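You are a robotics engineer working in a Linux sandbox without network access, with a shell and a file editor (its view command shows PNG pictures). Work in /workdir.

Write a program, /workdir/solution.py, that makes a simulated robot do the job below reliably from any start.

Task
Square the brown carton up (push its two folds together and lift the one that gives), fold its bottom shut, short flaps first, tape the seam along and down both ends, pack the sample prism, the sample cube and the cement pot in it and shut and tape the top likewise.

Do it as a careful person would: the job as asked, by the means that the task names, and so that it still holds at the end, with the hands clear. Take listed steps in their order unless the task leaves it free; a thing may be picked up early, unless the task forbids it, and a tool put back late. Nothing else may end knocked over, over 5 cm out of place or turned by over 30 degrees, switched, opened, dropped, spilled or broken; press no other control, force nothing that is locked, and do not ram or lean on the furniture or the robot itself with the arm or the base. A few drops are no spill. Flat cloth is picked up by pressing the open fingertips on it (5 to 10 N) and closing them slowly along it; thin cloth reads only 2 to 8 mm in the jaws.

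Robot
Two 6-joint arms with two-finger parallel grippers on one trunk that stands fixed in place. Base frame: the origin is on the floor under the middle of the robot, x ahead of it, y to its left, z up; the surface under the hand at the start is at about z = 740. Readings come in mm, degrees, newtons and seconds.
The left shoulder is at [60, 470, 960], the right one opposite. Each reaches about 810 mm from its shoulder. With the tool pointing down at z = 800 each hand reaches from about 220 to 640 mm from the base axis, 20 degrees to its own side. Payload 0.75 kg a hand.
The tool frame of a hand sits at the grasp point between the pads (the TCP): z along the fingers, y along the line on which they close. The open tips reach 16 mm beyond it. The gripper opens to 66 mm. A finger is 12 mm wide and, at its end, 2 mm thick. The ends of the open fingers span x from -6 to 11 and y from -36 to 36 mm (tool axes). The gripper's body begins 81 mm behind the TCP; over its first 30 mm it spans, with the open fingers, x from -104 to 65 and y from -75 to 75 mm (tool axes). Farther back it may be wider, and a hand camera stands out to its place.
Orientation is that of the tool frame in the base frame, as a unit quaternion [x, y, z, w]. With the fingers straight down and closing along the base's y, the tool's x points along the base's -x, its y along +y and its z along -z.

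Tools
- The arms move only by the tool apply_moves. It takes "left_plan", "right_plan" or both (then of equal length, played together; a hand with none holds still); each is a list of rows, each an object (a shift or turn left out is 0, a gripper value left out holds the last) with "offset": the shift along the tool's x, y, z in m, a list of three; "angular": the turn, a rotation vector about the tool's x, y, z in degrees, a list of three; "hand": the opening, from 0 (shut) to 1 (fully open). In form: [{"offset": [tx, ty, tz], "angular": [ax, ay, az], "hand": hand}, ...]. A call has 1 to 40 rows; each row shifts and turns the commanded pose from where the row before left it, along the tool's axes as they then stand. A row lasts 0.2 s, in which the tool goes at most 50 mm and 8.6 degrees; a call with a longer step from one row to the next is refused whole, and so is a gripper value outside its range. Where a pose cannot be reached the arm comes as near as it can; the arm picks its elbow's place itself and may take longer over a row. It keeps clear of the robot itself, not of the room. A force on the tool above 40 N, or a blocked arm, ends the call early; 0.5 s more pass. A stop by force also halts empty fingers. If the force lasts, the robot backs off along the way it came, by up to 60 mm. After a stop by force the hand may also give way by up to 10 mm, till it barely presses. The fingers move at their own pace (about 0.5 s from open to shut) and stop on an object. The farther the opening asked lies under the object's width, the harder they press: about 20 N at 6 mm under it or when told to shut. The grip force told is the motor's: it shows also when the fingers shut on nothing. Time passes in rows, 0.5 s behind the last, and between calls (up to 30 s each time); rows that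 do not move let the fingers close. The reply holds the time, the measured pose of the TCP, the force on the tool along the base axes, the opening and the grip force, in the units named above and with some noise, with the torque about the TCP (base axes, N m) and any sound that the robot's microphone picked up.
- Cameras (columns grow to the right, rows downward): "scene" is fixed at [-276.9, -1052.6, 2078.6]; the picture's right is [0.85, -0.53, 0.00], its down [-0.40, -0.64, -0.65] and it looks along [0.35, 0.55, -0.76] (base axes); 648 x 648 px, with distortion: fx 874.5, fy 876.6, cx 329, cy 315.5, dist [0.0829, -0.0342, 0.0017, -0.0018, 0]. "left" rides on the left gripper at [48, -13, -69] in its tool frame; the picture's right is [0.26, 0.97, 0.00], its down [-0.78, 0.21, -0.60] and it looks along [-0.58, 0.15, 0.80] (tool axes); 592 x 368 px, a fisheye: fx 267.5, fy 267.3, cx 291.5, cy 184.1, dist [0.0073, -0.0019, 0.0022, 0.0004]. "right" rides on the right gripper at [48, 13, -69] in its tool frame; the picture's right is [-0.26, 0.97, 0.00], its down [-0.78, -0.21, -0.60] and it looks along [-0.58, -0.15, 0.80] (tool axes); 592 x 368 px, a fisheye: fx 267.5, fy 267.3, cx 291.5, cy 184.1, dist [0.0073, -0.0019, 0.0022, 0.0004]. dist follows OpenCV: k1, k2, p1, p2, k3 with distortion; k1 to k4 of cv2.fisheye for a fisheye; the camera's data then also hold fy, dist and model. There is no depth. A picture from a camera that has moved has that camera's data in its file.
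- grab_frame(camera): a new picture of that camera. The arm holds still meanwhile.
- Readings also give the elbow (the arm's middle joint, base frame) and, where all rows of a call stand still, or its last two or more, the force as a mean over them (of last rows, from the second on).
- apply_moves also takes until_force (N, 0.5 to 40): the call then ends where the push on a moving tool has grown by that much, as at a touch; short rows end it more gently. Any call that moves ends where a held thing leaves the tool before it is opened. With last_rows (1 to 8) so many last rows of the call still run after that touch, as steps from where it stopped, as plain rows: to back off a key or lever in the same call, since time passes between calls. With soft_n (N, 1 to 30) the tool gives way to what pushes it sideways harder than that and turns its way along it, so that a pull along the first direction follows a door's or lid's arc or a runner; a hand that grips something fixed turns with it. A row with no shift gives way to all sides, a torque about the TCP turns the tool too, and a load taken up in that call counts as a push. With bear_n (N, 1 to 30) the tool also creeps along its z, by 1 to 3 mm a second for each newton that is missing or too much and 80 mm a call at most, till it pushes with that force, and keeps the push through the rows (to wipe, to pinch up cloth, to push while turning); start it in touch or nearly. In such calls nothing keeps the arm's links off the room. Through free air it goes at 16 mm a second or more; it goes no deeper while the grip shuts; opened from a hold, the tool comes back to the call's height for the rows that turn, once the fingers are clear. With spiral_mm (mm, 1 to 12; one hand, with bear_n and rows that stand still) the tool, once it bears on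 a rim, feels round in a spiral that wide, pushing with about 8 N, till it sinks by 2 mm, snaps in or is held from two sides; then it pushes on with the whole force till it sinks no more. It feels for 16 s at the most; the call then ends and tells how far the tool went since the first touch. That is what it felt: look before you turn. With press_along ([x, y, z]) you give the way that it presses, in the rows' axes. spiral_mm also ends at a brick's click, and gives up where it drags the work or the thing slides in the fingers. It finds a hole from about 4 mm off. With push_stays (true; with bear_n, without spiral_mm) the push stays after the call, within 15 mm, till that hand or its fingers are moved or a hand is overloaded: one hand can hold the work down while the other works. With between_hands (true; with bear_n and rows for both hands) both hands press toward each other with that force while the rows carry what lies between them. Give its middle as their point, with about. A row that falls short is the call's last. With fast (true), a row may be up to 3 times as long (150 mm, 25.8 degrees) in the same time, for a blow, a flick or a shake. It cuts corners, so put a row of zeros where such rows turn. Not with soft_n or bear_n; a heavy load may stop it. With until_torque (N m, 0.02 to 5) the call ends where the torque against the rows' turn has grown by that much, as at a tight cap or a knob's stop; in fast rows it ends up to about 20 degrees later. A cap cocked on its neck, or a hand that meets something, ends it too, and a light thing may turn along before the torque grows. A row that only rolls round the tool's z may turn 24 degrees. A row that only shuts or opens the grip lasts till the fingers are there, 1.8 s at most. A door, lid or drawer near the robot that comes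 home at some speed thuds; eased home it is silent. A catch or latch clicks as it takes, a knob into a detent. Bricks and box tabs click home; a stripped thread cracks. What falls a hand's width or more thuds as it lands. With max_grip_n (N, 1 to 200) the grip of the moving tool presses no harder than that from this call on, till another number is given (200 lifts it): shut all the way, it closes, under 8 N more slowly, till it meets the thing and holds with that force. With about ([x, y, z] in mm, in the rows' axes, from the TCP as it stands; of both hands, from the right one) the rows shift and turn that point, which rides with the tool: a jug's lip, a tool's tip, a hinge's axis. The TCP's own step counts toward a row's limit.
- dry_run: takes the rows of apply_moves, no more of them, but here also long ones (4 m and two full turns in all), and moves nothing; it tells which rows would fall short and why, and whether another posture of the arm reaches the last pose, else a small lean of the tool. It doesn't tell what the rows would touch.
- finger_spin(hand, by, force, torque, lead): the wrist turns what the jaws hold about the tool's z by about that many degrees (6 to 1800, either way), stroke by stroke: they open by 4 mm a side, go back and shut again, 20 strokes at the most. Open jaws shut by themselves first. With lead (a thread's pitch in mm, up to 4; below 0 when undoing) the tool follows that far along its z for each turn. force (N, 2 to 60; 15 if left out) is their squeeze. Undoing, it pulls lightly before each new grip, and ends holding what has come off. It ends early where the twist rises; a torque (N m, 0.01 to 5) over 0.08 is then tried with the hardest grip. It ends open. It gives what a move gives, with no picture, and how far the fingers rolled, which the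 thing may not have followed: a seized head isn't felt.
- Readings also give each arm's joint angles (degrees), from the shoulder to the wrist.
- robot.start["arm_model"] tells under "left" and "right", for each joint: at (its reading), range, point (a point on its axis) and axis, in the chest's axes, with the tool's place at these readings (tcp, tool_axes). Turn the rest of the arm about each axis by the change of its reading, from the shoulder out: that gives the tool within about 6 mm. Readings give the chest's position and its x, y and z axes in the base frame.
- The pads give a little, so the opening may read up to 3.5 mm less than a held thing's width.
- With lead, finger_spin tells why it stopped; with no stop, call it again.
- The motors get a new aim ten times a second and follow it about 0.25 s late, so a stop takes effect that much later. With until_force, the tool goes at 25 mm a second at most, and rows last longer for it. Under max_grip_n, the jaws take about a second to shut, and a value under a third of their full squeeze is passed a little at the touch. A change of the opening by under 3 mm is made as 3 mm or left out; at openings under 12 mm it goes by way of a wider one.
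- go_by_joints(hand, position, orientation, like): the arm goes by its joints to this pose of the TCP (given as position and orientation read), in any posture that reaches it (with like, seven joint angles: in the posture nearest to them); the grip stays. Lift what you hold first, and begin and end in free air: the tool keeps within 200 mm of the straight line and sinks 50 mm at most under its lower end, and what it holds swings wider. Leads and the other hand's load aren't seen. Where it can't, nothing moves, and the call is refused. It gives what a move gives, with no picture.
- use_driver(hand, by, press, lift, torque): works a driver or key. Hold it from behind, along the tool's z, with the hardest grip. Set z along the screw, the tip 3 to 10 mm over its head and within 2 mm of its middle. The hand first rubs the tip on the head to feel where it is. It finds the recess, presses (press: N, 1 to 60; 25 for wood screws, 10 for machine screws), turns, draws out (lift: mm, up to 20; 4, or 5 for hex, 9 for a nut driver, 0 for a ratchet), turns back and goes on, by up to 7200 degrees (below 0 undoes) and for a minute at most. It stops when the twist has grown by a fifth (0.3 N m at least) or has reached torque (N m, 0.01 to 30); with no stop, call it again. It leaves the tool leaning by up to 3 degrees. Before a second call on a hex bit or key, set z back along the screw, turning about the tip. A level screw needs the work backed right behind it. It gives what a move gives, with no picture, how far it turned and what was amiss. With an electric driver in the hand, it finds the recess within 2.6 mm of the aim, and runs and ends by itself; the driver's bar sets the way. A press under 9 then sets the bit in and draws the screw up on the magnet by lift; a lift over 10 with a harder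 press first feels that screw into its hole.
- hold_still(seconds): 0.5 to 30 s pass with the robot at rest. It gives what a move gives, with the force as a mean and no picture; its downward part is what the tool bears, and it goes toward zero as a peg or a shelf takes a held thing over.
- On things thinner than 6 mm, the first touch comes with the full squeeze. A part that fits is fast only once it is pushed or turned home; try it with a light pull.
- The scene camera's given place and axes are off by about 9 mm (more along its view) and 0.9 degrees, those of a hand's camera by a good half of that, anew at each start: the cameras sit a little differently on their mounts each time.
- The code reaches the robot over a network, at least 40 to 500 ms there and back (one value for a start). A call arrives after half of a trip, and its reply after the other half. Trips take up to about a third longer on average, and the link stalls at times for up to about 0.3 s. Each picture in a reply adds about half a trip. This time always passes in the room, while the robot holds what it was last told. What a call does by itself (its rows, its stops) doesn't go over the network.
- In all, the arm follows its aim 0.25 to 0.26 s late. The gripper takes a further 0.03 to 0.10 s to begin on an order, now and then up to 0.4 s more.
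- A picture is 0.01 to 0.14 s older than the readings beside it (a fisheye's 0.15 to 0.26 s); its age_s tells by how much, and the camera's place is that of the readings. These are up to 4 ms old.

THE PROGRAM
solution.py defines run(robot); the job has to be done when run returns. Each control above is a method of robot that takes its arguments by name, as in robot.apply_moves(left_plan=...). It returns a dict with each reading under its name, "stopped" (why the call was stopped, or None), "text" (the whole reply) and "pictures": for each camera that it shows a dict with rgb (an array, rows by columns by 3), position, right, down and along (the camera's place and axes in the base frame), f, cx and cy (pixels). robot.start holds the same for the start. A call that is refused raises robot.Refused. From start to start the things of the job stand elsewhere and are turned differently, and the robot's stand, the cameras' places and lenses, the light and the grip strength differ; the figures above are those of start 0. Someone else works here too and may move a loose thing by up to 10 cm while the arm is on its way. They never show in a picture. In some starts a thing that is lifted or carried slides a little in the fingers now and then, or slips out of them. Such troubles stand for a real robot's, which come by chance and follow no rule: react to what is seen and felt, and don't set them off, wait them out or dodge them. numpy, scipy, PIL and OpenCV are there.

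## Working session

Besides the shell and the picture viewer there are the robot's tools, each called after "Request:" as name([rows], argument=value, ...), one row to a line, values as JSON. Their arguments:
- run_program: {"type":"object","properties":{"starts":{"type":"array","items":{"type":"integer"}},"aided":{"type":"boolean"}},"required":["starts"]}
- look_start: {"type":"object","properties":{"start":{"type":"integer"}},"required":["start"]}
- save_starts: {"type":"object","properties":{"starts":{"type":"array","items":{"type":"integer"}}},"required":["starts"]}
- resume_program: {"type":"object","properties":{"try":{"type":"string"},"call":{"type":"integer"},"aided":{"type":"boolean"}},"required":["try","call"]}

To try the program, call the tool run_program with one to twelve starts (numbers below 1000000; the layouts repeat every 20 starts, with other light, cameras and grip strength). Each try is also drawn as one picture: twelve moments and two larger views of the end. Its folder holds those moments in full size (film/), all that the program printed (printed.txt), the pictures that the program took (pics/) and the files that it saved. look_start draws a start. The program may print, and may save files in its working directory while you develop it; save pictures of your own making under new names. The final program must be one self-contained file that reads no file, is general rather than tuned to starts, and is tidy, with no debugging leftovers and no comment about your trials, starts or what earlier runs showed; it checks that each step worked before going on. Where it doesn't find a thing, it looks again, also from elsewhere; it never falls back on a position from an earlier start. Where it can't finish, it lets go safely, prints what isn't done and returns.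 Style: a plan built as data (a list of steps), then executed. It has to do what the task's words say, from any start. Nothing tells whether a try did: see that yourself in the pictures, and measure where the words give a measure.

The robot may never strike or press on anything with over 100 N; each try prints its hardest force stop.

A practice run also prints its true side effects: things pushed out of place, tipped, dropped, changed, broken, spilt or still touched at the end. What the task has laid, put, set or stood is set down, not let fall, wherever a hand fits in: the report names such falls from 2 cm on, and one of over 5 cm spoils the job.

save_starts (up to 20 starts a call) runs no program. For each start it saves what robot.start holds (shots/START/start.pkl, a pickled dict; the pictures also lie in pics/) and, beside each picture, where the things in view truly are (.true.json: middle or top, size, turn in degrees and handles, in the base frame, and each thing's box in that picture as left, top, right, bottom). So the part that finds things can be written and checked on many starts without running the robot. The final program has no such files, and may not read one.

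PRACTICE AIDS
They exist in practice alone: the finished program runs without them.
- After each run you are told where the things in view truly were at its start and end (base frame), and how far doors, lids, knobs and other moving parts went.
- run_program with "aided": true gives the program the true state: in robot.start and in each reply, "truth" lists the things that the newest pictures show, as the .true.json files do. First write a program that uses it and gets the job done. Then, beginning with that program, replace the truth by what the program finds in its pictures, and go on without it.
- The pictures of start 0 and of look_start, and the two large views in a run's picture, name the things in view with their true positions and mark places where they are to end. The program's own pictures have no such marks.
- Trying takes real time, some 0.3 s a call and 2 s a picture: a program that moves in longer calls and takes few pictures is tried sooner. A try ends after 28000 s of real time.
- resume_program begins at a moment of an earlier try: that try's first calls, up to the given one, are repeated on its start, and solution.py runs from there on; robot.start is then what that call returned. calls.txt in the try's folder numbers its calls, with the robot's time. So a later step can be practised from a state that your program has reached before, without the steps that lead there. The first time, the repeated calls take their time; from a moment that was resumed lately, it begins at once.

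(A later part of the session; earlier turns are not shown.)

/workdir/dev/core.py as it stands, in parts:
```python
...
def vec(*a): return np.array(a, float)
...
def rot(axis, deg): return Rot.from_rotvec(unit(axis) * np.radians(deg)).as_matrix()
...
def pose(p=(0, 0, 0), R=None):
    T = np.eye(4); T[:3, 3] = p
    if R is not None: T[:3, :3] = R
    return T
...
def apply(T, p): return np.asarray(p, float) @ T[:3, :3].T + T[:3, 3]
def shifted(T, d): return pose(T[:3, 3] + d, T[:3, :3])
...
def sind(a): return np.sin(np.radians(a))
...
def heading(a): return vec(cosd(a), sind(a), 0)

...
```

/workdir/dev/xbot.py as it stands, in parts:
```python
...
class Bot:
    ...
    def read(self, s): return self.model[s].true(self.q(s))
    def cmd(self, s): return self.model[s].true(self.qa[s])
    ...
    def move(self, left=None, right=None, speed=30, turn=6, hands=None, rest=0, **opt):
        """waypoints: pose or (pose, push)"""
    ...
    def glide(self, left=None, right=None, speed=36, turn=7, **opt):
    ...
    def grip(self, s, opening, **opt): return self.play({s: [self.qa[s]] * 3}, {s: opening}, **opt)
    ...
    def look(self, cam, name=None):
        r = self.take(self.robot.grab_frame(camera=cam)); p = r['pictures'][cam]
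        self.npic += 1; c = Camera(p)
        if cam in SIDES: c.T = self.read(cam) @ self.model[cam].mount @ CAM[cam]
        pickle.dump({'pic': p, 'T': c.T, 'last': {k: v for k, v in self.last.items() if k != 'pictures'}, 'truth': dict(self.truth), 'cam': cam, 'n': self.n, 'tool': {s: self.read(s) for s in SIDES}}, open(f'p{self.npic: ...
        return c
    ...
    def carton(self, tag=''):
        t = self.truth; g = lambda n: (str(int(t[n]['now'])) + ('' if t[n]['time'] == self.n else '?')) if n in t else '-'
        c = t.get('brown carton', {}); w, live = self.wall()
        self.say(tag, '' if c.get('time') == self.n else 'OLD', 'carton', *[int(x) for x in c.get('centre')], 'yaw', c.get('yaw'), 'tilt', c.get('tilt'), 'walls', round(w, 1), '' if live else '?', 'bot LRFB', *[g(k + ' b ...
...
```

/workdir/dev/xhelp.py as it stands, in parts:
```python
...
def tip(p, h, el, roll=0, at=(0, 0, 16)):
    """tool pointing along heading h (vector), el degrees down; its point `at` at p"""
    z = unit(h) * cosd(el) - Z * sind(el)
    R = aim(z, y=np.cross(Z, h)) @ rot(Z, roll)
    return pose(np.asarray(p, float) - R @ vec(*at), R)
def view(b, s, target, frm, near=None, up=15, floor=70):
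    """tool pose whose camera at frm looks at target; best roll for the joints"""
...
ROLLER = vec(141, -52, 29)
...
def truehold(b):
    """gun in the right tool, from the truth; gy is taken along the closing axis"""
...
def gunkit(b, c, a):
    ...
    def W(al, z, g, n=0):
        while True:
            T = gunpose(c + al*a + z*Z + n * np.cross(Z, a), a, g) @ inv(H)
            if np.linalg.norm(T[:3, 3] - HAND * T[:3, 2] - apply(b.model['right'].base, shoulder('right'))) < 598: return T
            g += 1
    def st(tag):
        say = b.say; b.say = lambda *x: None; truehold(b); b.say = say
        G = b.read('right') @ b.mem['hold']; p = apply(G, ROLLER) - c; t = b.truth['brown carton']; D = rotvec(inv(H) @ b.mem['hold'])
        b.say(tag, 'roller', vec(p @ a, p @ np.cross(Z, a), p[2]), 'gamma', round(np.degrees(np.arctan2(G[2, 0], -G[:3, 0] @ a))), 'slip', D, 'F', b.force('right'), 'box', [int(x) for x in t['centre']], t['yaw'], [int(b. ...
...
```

```bash
cd /workdir; dev/lg | cut -c1-170 | sed 's/box.*//'; python3 dev/show.py 44 scene c4 x2 @130,100,400,420
```

```text
[159] (100, 71) roller [101.3   2.5  68.1] gamma -45 slip [-0.  -0.2  0.3] F [4.  1.2 0.5] 
[160]   ! {'heard': 'rip'}
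[160] (112, 71) roller [115.1  -2.8  68.1] gamma -38 slip [ 0.   0.5 -0.2] F [ 3.7 -0.1  0.1] 
[161] (122, 70) roller [123.9   0.7  67.5] gamma -36 slip [-0.1 -0.7 -1.2] F [ 3.4 -0.5 -0.3] 
[162] (128, 66) roller [125.2  -1.5  67.6] gamma -35 slip [ 0.   0.1 -1. ] F [-0.3 -1.3  1.4] 
[163] (131, 60) roller [120.6  -2.6  66.9] gamma -34 slip [-0.  -0.5 -1. ] F [ 0.3  0.3 -0.1] 
[164] (131, 56) roller [115.9  -5.1  68.7] gamma -33 slip [0.  0.3 0.3] F [ 0.3 -0.1 -0.6] 
[165] (131, 50) roller [112.6  -3.5  68.6] gamma -32 slip [-0.  -0.3 -0.1] F [ 1.6 -1.4  2.9] 
[166] (131, 42) roller [107.   -2.5  67.4] gamma -30 slip [0.  0.2 1.3] F [ 0.4 -0.9  5.1] 
[167] (131, 34) roller [102.2  -4.4  67.5] gamma -28 slip [0.1 1.1 3.3] F [ 1.3 -1.3  5.1] 
[168]   ! {'heard': 'rip'}
[168] (131, 24) roller [95.8  1.  68. ] gamma -28 slip [-0.1 -0.8  0.7] F [ 0.8 -2.3 12.1] 
[169] (131, 12) roller [87.6  3.  69.2] gamma -25 slip [0.1 0.5 2.9] F [-0.1 -2.8 16.6] 
[170] (131, 0) roller [81.5  5.2 68.3] gamma -23 slip [-0.  -0.1  5.4] F [ 1.8 -2.9 16.4] 
[171] (133, 0) roller [78.8  2.9 68.8] gamma -29 slip [0.1 0.3 5.9] F [-1.  -2.6 17.3] 
[172]   ! {'heard': 'rip'}
[172] (133, 0) roller [76.3  4.8 69. ] gamma -34 slip [-0.2 -0.5  4.7] F [-3.7 -2.8 21. ] 
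[173] (133, 0) roller [75.   5.  68.6] gamma -40 slip [-0.2 -0.4  3.9] F [-3.7 -3.7 25.1] 
[174] (133, 0) roller [75.3  5.2 68.4] gamma -45 slip [-0.2 -0.3  2.4] F [-5.1 -4.  29.9] 
[175]   ! {'stopped': 'stopped in row 4 (right hand): the force on the tool passed its limit at 40 N (the readings are from after the'}
[175] (170, 0) roller [76.4  4.2 68.7] gamma -47 slip [ 0.1  0.2 -5.1] F [-1.7  0.2  8.6] 
[176]   ! {'stopped': 'stopped in row 16 (right hand): the held thing left the tool; the commanded pose is now the measured one', 'heard': 'rip, rip, snap, thud'}
[176] (300, 12) roller [405.    9.5 -72.7] gamma -157 slip [  -3.3    6.5 -106.8] F [2.1 1.1 1. ] 
```

View /workdir/tmp/s.png

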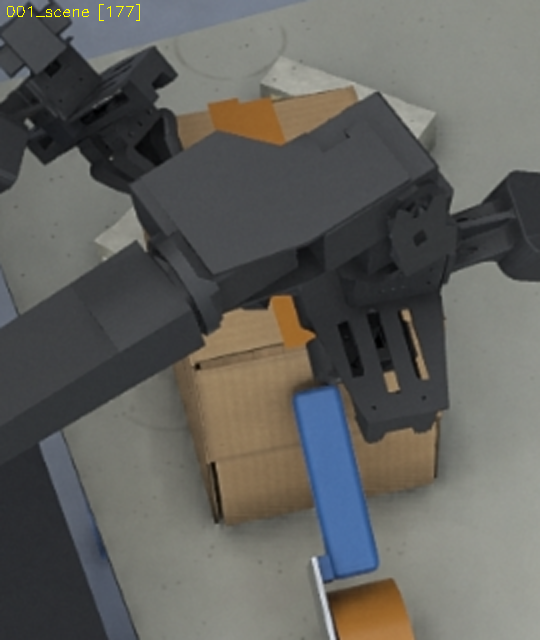

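```bash
cd /workdir
cat > dev/x31.py <<'EOF'
START = 14
def main(b):
    c = vec(380.5, -93.5, 881.5); a = heading(-99); n = np.cross(Z, a)
    say = b.say
    def go(al, z, g, F):
        b.say = lambda *x: None; W, st = gunkit(b, c, a); b.say = say
        b.move(right=(W(al, z, g), F), speed=4, turn=2, rest=2); st((al, z))
        p = apply(b.read('right') @ b.mem['hold'], ROLLER) - c
        return p @ a, p[2]
    for al, z, g, F in ((100, 70, -45, -4*Z), (112, 70, -38, -4*Z), (124, 69, -35, -3*Z), (132, 67, -35, -2*Z), (139, 62, -35, -1*Z), (141, 54, -35, 0*a), (137, 52, -35, -3*a), (133, 52, -35, -5*a), (131, 52, -35, -6*a), (131, 46, -35, -6*a), (131, 38, -35, -6*a), (131, 28, -35, -6*a), (131, 16, -35, -6*a), (131, 4, -35, -6*a)):
        p = go(al, z, g, F)
        if z < 50 and p[1] > 62: return
    for g in (-42, -47, -52, -57): go(134, 4, g, -3*a)
    go(170, 0, -50, 0*a); go(330, 12, -50, 0*a); b.look('scene')
EOF
dev/go x31.py 41 158
```

```text
runs/041_start14 call 158
```

Request:
resume_program(try="runs/041_start14", call=158, aided=true)

```text
start 14: the program ran to its end; ended at 277 s after 22 calls; force stops 0; side effects: sp carton front bottom is still touched; sp gun is still touched; picture: runs/045_start14/film.png
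truly, at the start (base frame, mm): brown carton middle [400.0, -165.0, 742.0], turned -90.0 degrees; sample prism middle [536.0, 168.0, 760.0], turned -50.0 degrees; brown carton inside top [350.0, -165.0, 828.0], turned -90.0 degrees; sample cube middle [318.0, 72.0, 765.0], turned -53.0 degrees; cement pot middle [417.0, 162.0, 763.0], turned 175.0 degrees; brown carton back wall middle [400.0, -335.0, 752.0], turned to 178.0 degrees (shut 90.0, open 0.0); brown carton right wall middle [400.0, -370.0, 745.0], turned to 2.0 degrees (shut 90.0, open 0.0); brown carton back top flap middle [499.0, -335.0, 752.0], turned to 0.0 degrees (shut 90.0, open 0.0); brown carton back bottom flap middle [301.0, -335.0, 752.0], turned to 0.0 degrees (shut 90.0, open 0.0); brown carton right top flap middle [495.0, -370.0, 745.0], turned to -0.0 degrees (shut 90.0, open 0.0); brown carton right bottom flap middle [305.0, -370.0, 745.0], turned to -0.0 degrees (shut 90.0, open 0.0); brown carton left wall middle [400.0, -130.0, 749.0], turned to 2.0 degrees (shut 90.0, open 0.0); brown carton front top flap middle [499.0, -165.0, 742.0], turned to 0.0 degrees (shut 90.0, open 0.0); brown carton front bottom flap middle [301.0, -165.0, 742.0], turned to 0.0 degrees (shut 90.0, open 0.0); brown carton left top flap middle [495.0, -130.0, 749.0], turned to 0.0 degrees (shut 90.0, open 0.0); brown carton left bottom flap middle [305.0, -130.0, 749.0], turned to 0.0 degrees (shut 90.0, open 0.0)
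truly, at the end (base frame, mm): brown carton middle [300.0, -76.0, 881.0], turned -96.0 degrees; sample prism middle [536.0, 168.0, 760.0], turned -50.0 degrees; brown carton inside top [386.0, -86.0, 931.0], turned -96.0 degrees; sample cube middle [310.0, 71.0, 765.0], turned -59.0 degrees; cement pot middle [417.0, 162.0, 763.0], turned 175.0 degrees; brown carton front bottom flap middle [343.0, -81.0, 937.0], turned to 90.3 degrees (shut 90.0, open 0.0); brown carton left bottom flap middle [393.0, -11.0, 931.0], turned to 92.7 degrees (shut 90.0, open 0.0); brown carton back bottom flap middle [429.0, -97.0, 937.0], turned to 90.0 degrees (shut 90.0, open 0.0); blue tape gun middle [320.0, -469.0, 1034.0], turned 81.0 degrees; brown carton right bottom flap middle [379.0, -168.0, 931.0], turned to 93.3 degrees (shut 90.0, open 0.0); brown carton left wall middle [400.0, 32.0, 881.0], turned to 87.8 degrees (shut 90.0, open 0.0); brown carton back wall middle [472.0, -102.0, 881.0], turned to 92.2 degrees (shut 90.0, open 0.0); brown carton front top flap middle [300.0, -76.0, 783.0], turned to -0.8 degrees (shut 90.0, open 0.0); brown carton right wall middle [373.0, -210.0, 881.0], turned to 87.8 degrees (shut 90.0, open 0.0); brown carton left top flap middle [400.0, 31.0, 787.0], turned to 0.9 degrees (shut 90.0, open 0.0); brown carton back top flap middle [471.0, -102.0, 783.0], turned to 1.8 degrees (shut 90.0, open 0.0)
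truly, parts that move: brown carton back wall turns from 90 (shut) to 0 (open) degrees: 178 at the start, 92.2 to 178 on the way, 92.2 at the end; brown carton right wall turns from 90 (shut) to 0 (open) degrees: 2 at the start, 2 to 87.8 on the way, 87.8 at the end; brown carton back top flap turns from 90 (shut) to 0 (open) degrees: 0 at the start, 0 to 2.1 on the way, 1.8 at the end; brown carton back bottom flap turns from 90 (shut) to 0 (open) degrees: 0 at the start, 0 to 90.3 on the way, 90 at the end; brown carton right top flap turns from 90 (shut) to 0 (open) degrees: -0 at the start, -0 to -0 on the way, -0 at the end; brown carton right bottom flap turns from 90 (shut) to 0 (open) degrees: -0 at the start, -0 to 93.3 on the way, 93.3 at the end; brown carton left wall turns from 90 (shut) to 0 (open) degrees: 2 at the start, 2 to 87.8 on the way, 87.8 at the end; brown carton front top flap turns from 90 (shut) to 0 (open) degrees: 0 at the start, -0.9 to 0 on the way, -0.8 at the end
```

```bash
cd /workdir; dev/lg | cut -c1-170 | sed 's/box.*//'; python3 dev/show.py 45 scene c4 x2 @130,100,400,420
```

```text
[159]   ! {'heard': 'rip'}
[159] (100, 70) roller [101.8  -0.9  68. ] gamma -45 slip [0.  0.3 0.1] F [2.9 1.  0.4] 
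[160] (112, 70) roller [112.6   1.3  68.9] gamma -38 slip [-0.  -0.6  0.4] F [4.  0.  0.4] 
[161] (124, 69) roller [145.4  -1.7  47.5] gamma -42 slip [ 0.   0.5 -6.5] F [ 0.3 -0.3 -2. ] 
[162] (132, 67) roller [135.4  -2.5  61.9] gamma -36 slip [-0.   0.5 -0.1] F [ 0.3  0.3 -2.9] 
[163] (139, 62) roller [141.    2.7  59. ] gamma -36 slip [ 0.  -0.8 -0.3] F [ 0.3  0.7 -2.7] 
[164] (141, 54) roller [140.6  -1.8  54.9] gamma -34 slip [-0.   0.6  0.6] F [ 0.5  0.7 -2.7] 
[165]   ! {'heard': 'rip'}
[165] (137, 52) roller [136.3  -0.4  55. ] gamma -34 slip [ 0.  -0.5 -0.2] F [ 2.5 -4.9 -1.4] 
[166] (133, 52) roller [136.8   0.2  46.4] gamma -37 slip [-0.   0.2 -3.4] F [ 1.1 -3.2 -2.1] 
[167] (131, 52) roller [133.9   1.1  47.7] gamma -37 slip [ 0.  -0.2 -1.7] F [-0.3 -5.4 -3.1] 
[168] (131, 46) roller [132.3   1.2  46.1] gamma -35 slip [-0.   0.1  0.1] F [-0.  -7.3 -2.6] 
[169] (131, 38) roller [131.3  -0.6  40.8] gamma -34 slip [-0.1  0.7  0.4] F [-1.1 -8.  -1.6] 
[170]   ! {'heard': 'rip'}
[170] (131, 28) roller [132.7   3.1  28.7] gamma -35 slip [ 0.  -0.4 -0.5] F [ 0.4 -7.7 -2. ] 
[171] (131, 16) roller [132.    4.4  17.1] gamma -35 slip [-0.   0.1 -0.1] F [-1.1 -8.7 -1.4] 
[172]   ! {'heard': 'rip'}
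[172] (131, 4) roller [130.8   4.6   7. ] gamma -34 slip [-0.   0.   0.5] F [-0.4 -8.3 -1.5] 
[173] (134, 4) roller [133.    0.4   5.5] gamma -42 slip [ 0.  -0.2 -0.6] F [ 0.4 -3.1 -6.3] 
[174] (134, 4) roller [132.    1.5   5.6] gamma -46 slip [ 0.1 -0.6  0.3] F [ 0.3 -3.9 -6.1] 
[175]   ! {'heard': 'snap'}
[175] (134, 4) roller [132.8  -0.3   7.1] gamma -51 slip [-0.1  0.5  0.3] F [-0.3 -4.8 -5. ] 
[176] (134, 4) roller [134.5   0.6   6.4] gamma -56 slip [ 0.  -0.2  0.4] F [-5.2 -6.6 -4.2] 
[177] (170, 0) roller [172.3  -1.1   0.4] gamma -51 slip [-0.1  0.5 -0.4] F [ 1.   0.1 -2.7] 
[179] (330, 12) roller [329.2  -1.3  11.2] gamma -50 slip [-0.   0.1  0.2] F [-2.5  2.6 -5.8] 
```

View /workdir/tmp/s.png

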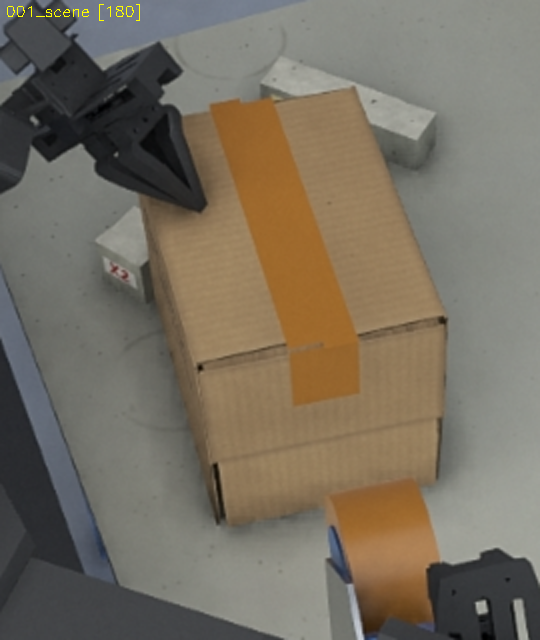

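```bash
cd /workdir
cat > dev/x32.py <<'EOF'
START = 14
def main(b):
    L = b.cmd('left')
    b.move(left=shifted(L, vec(-10, 10, 25)), speed=10); L = tip(vec(386, -88, 941), heading(-55), 45, roll=90, at=(2.5, 0, 16))
    b.move(left=[shifted(L, vec(-10, 10, 25)), L, (L, -12*Z)], speed=10)
    L = shifted(L, vec(-50, -55, 0)); b.move(left=(L, vec(-3, -3, -12)), speed=5); b.move(left=(shifted(L, -8*X), -12*Z), speed=5); b.look('scene'); b.carton()
    t = b.truth; c = (vec(*t['right wall']['centre']) + vec(*t['left wall']['centre'])) / 2 if not globals().get('DRY') else vec(336, -143, 881); c[2] = 881.5
    a = heading(t['brown carton']['yaw']); n = np.cross(Z, a); b.say(c, t['left wall']['time'], t['right wall']['time'])
    c = vec(*t['brown carton']['centre']) + 86.9 * n + 3.4 * a if not globals().get('DRY') else c; c[2] = 881.5; b.say(c)
    W, st = gunkit(b, c, a); H = b.mem['hold']; st('')
    b.say(b.mem['hold'])
    b.move(right=[W(260, 150, -60, 30), W(60, 200, -45, 60), W(-150, 110, -45, 30)], speed=20, turn=4); st('')
    b.move(right=[W(-152, z, g) for z, g in ((70, -55), (40, -66), (15, -75), (0, -78))], speed=8, turn=3, rest=2); st('off')
    for al, z, g, F in ((-136, 0, -78, 0*a), (-126, 0, -78, 3*a), (-116, 0, -78, 5*a), (-116, 15, -74, 5*a), (-116, 30, -69, 5*a), (-116, 45, -64, 5*a), (-116, 58, -60, 4*a - 2*Z), (-108, 63, -58, 2*a - 5*Z), (-90, 65, -58, 1*a - 6*Z)):
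        b.move(right=(W(al, z, g), F), speed=5, turn=2, rest=2); st((al, z))
    for z in (90, 120, 150, 180, 210):
        b.move(right=W(-90, z, -45), speed=8, turn=2, rest=2); st(z)
    b.move(right=[W(60, 210, -45, 60), W(300, 150, -70, 30)], speed=20, turn=4)
    G = pose((414, -606, 740), rot(Z, 10)); gx = G[:3, 0]; foot = apply(G, (141, -52, 0))
    def P(th):
        R = G[:3, :3] @ rot(Y, th); return pose(foot - R @ vec(141 + 12 * sind(th), -52, 0), R) @ vec(-76, -17, 28, 1)
    def T(th, tilt): return tip(P(th)[:3], -gx, 90 + tilt, roll=180, at=(2, 0, 11))
    b.move(right=shifted(T(60, 30), 40*Z), speed=20, turn=5); b.move(right=T(60, 30), speed=5, rest=2); truehold(b)
    b.grip('right', 0, max_grip_n=12); LOAD['right'] = (2, 0*Z)
    for th, tilt in ((45, 20), (30, 10), (15, 0), (5, 0), (0, 0)):
        b.move(right=T(th, tilt), speed=6, turn=3, rest=2); truehold(b)
    LOAD['right'] = (0, 0*Z); b.move(right=T(0, 0), rest=2)
    b.grip('right', 1); b.move(right=shifted(T(0, 0), 150*Z), speed=15)
    b.move(left=shifted(b.cmd('left'), vec(-12, 12, 25)), speed=6); b.move(left=shifted(b.cmd('left'), vec(-60, 150, 40)))
    b.glide(left=view(b, 'left', c + 20*Z - 120*a, vec(300, 150, 1000), up=25)); b.look('left'); b.look('scene')
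EOF
dev/go x32.py 45 180
```

```text
runs/045_start14 call 180
Traceback (most recent call last):
  File "<string>", line 275, in run
  File "<string>", line 372, in main
  File "<string>", line 224, in move
  File "<string>", line 175, in solve
RuntimeError: right cannot reach [ 324.9 -503.3 1218. ] z [-0.   0.6 -0.8] q [-27.   -4.5  73.2  35.8 126.7  -3.2]
```

```bash
cd /workdir; ls; ls dev; wc -l dev/*.py | tail -1
```

```text
dev
pics
runs
shots
solution.py
start0
tmp
cal1.py
cal2.py
cal3.py
cal4.py
calib.py
core.py
dry.py
dump.py
geo.py
go
lg
mk.py
rect.py
show.py
stiff.py
truth14.pkl
vis0.py
x0.py
x1.py
x10.py
x11.py
x12.py
x13.py
x14.py
x15.py
x16.py
x17.py
x18.py
x19.py
x2.py
x20.py
x21.py
x22.py
x23.py
x24.py
x25.py
x26.py
x27.py
x28.py
x29.py
x3.py
x30.py
x31.py
x32.py
x4.py
x5.py
x6.py
x7.py
x8.py
x9.py
xbot.py
xhelp.py
 1280 total
```

```bash
cd /workdir; cat dev/core.py
```

```text
import numpy as np, pickle, time, os, json, cv2
from scipy.spatial.transform import Rotation as Rot
from scipy.optimize import least_squares
np.set_printoptions(precision=1, suppress=True, linewidth=200)
X, Y, Z = np.eye(3)
TABLE = 740.0
SIDES = ('left', 'right')
def vec(*a): return np.array(a, float)
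def unit(v):
    v = np.asarray(v, float); return v / np.linalg.norm(v)
def rot(axis, deg): return Rot.from_rotvec(unit(axis) * np.radians(deg)).as_matrix()
def rotvec(R): return np.degrees(Rot.from_matrix(R[:3, :3]).as_rotvec())
def from_rotvec(v): return Rot.from_rotvec(np.radians(v)).as_matrix()
def pose(p=(0, 0, 0), R=None):
    T = np.eye(4); T[:3, 3] = p
    if R is not None: T[:3, :3] = R
    return T
def inv(T): return pose(-T[:3, :3].T @ T[:3, 3], T[:3, :3].T)
def apply(T, p): return np.asarray(p, float) @ T[:3, :3].T + T[:3, 3]
def shifted(T, d): return pose(T[:3, 3] + d, T[:3, :3])
def turned(T, axis, deg, about=None):
    R = rot(axis, deg); c = T[:3, 3] if about is None else np.asarray(about, float)
    return pose(c + R @ (T[:3, 3] - c), R @ T[:3, :3])
def aim(z, x=None, y=None):
    z = unit(z)
    if y is None: y = unit(np.cross(z, x))
    else: y = unit(np.asarray(y, float) - z * np.dot(y, z))
    return np.column_stack([np.cross(y, z), y, z])
def blend(A, B, t):
    return pose(A[:3, 3] + t * (B[:3, 3] - A[:3, 3]), A[:3, :3] @ from_rotvec(t * rotvec(A[:3, :3].T @ B[:3, :3])))
def gap(A, B): return np.linalg.norm(A[:3, 3] - B[:3, 3]), np.linalg.norm(rotvec(A[:3, :3].T @ B[:3, :3]))
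def sind(a): return np.sin(np.radians(a))
def cosd(a): return np.cos(np.radians(a))
def heading(a): return vec(cosd(a), sind(a), 0)

UPPER, BEND, FORE, HAND = 305.9, 11.25, 300.0, 199.7
LIMITS = np.array([[-175, 175], [-104, 70], [2, 178], [-175, 175], [-105, 126], [-175, 175]], float)
SIGN = {'left': -1, 'right': 1}
def shoulder(side): return vec(60, -470 * SIGN[side], 960)
def chain(side, q):
    s = SIGN[side]
    R0 = rot(Z, s * q[0]); p0 = shoulder(side)
    elbow = p0 + R0 @ rot(Y, q[1] + BEND) @ Z * UPPER
    R2 = R0 @ rot(Y, q[1] + q[2])
    wrist = elbow + R2 @ Z * FORE
    R3 = R2 @ rot(Z, s * q[3]); R4 = R3 @ rot(Y, q[4]); R5 = R4 @ rot(Z, s * q[5])
    axes = [s * Z, R0 @ Y, R0 @ Y, s * R2 @ Z, R3 @ Y, s * R4 @ Z]
    return pose(wrist + R5 @ Z * HAND, R5), [p0, p0, elbow, wrist, wrist, wrist], axes
def fk(side, q): return chain(side, q)[0]
def ik(side, T):
    s = SIGN[side]
    w = T[:3, 3] - HAND * T[:3, 2] - shoulder(side)
    d = np.linalg.norm(w)
    if d > UPPER + FORE - 1 or d < 20: return []
    a = np.degrees(np.arctan2(w[1], w[0]))
    el = np.degrees(np.arctan2(np.hypot(w[0], w[1]), w[2]))
    up = el - np.degrees(np.arccos((UPPER**2 + d * d - FORE**2) / (2 * UPPER * d)))
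    fo = el + np.degrees(np.arccos((FORE**2 + d * d - UPPER**2) / (2 * FORE * d)))
    M = (rot(Z, a) @ rot(Y, fo)).T @ T[:3, :3]
    out = []
    for k in (1, -1):
        q4 = k * np.degrees(np.arccos(np.clip(M[2, 2], -1, 1)))
        q3 = np.degrees(np.arctan2(k * M[1, 2], k * M[0, 2]))
        q5 = np.degrees(np.arctan2(k * M[2, 1], -k * M[2, 0]))
        out.append(vec(s * a, up - BEND, fo - up + BEND, s * q3, q4, s * q5))
    return out
def margin(q): return float(np.min(np.minimum(q - LIMITS[:, 0], LIMITS[:, 1] - q)))

class Camera:
    def __init__(self, pic):
        self.rgb = pic.get('rgb')
        R = np.column_stack([pic['right'], pic['down'], pic['along']]).astype(float)
        self.T = pose(pic['position'], Rot.from_matrix(R).as_matrix())
        self.f = vec(pic['f'], pic.get('fy', pic['f'])); self.c = vec(pic['cx'], pic['cy'])
        self.dist = np.asarray(pic.get('dist', np.zeros(5)), float); self.fisheye = pic.get('model') == 'fisheye'
    def lens(self, P):
        k = self.dist
        if self.fisheye:
            r = np.maximum(np.hypot(P[..., 0], P[..., 1]), 1e-9); t = np.arctan2(r, P[..., 2]); t2 = t * t
            g = t * (1 + t2 * (k[0] + t2 * (k[1] + t2 * (k[2] + t2 * k[3])))) / r
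            return P[..., :2] * g[..., None] * self.f + self.c
        z = np.maximum(P[..., 2], 1e-6); x, y = P[..., 0] / z, P[..., 1] / z
        r2 = np.minimum(x * x + y * y, 1.2); g = 1 + r2 * (k[0] + r2 * (k[1] + r2 * k[4]))
        return np.stack([x * g + 2 * k[2] * x * y + k[3] * (r2 + 2 * x * x), y * g + k[2] * (r2 + 2 * y * y) + 2 * k[3] * x * y], -1) * self.f + self.c
    def project(self, P, T=None): return self.lens(apply(inv(self.T if T is None else T), P))
    def local_rays(self, uv):
        uv = np.asarray(uv, float).reshape(-1, 2); m = (uv - self.c) / self.f; k = self.dist
        if self.fisheye:
            r = np.maximum(np.linalg.norm(m, axis=1), 1e-9); t = r.copy()
            for _ in range(6):
                t2 = t * t; t = r / (1 + t2 * (k[0] + t2 * (k[1] + t2 * (k[2] + t2 * k[3]))))
            return np.column_stack([m * (np.sin(t) / r)[:, None], np.cos(t)])
        P = np.column_stack([m, np.ones(len(m))])
        for _ in range(8): P[:, :2] -= (self.lens(P) - uv) / self.f
        return P / np.linalg.norm(P, axis=1, keepdims=True)
    def rays(self, uv): return self.local_rays(uv) @ self.T[:3, :3].T
    def on_plane(self, uv, z):
        d = self.rays(uv); o = self.T[:3, 3]
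        return o + d * ((z - o[2]) / d[:, 2])[:, None]

def spin(axis, deg):
    a = np.radians(deg); c, s = np.cos(a), np.sin(a); i, j = (axis + 1) % 3, (axis + 2) % 3
    R = np.zeros(np.shape(a) + (3, 3)); R[..., axis, axis] = 1
    R[..., i, i] = c; R[..., j, j] = c; R[..., i, j] = -s; R[..., j, i] = s
    return R
def fk(side, q):
    q = np.asarray(q, float); s = SIGN[side]
    R0 = spin(2, s * q[..., 0]); R2 = R0 @ spin(1, q[..., 1] + q[..., 2])
    R = R2 @ spin(2, s * q[..., 3]) @ spin(1, q[..., 4]) @ spin(2, s * q[..., 5])
    T = np.zeros(q.shape[:-1] + (4, 4)); T[..., 3, 3] = 1; T[..., :3, :3] = R
    T[..., :3, 3] = shoulder(side) + UPPER * (R0 @ spin(1, q[..., 1] + BEND))[..., 2] + FORE * R2[..., 2] + HAND * R[..., 2]
    return T
def small(x): return pose(x[:3], from_rotvec(x[3:6]))
class Model:
    """x: joint offsets 0:6, base 6:12, camera mount 12:18"""
    def __init__(self, side, x=None):
        self.side = side; self.x = np.zeros(18) if x is None else np.array(x, float)
        S = pose(shoulder(side)); self.base = S @ small(self.x[6:12]) @ inv(S); self.mount = small(self.x[12:18])
    def true(self, q): return self.base @ fk(self.side, q + self.x[:6])
    def joints(self, T, near):
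        qs = [q - self.x[:6] for q in ik(self.side, inv(self.base) @ T)]
        if not qs: return None
        qs = [q + 360 * np.round((near - q) / 360) for q in qs]
        return min(qs, key=lambda q: np.abs(q - near).sum())
STIFF = np.radians([60.0, 240.0, 200.0, 60.0, 125.0, 22.0])
def jacobian(side, q):
    T, pts, axes = chain(side, q)
    return np.array([np.r_[np.cross(a, T[:3, 3] - p) / 1000, a] for p, a in zip(pts, axes)]).T
def weight_torque(side, q):
    T, pts, axes = chain(side, q)
    ms = [(0.75, (pts[2] + pts[3]) / 2, 2), (0.77, apply(T, (-10, 0, -112)), 5)]
    return np.array([sum(m * 9.81e-3 * np.dot(np.cross(c - pts[j], -Z), axes[j]) for m, c, k in ms if k >= j) for j in range(6)])
SAG = vec(0, 0.18, 0.11, 0.68, 0.26, 2.0)
AT = {s: np.zeros(3) for s in SIDES}; LOAD = {s: (0, np.zeros(3)) for s in SIDES}
def lever(side, q, at):
    T, pts, axes = chain(side, q)
    return np.cross(axes, apply(T, at) - np.array(pts)) / 1000
def lead(side, q, F=None, way=None):
    W = weight_torque(side, q); tau = np.zeros(6) if F is None else lever(side, q, AT[side]) @ F
    tau = tau + lever(side, q, LOAD[side][1]) @ Z * LOAD[side][0]
    d = tau / STIFF - W * SAG
    if way is not None: d += way * (vec(.12, .12, .15, .13, .14, .18) + vec(0, .097, .056, 0, .25, 0) * np.abs(W - tau))
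    return d
```

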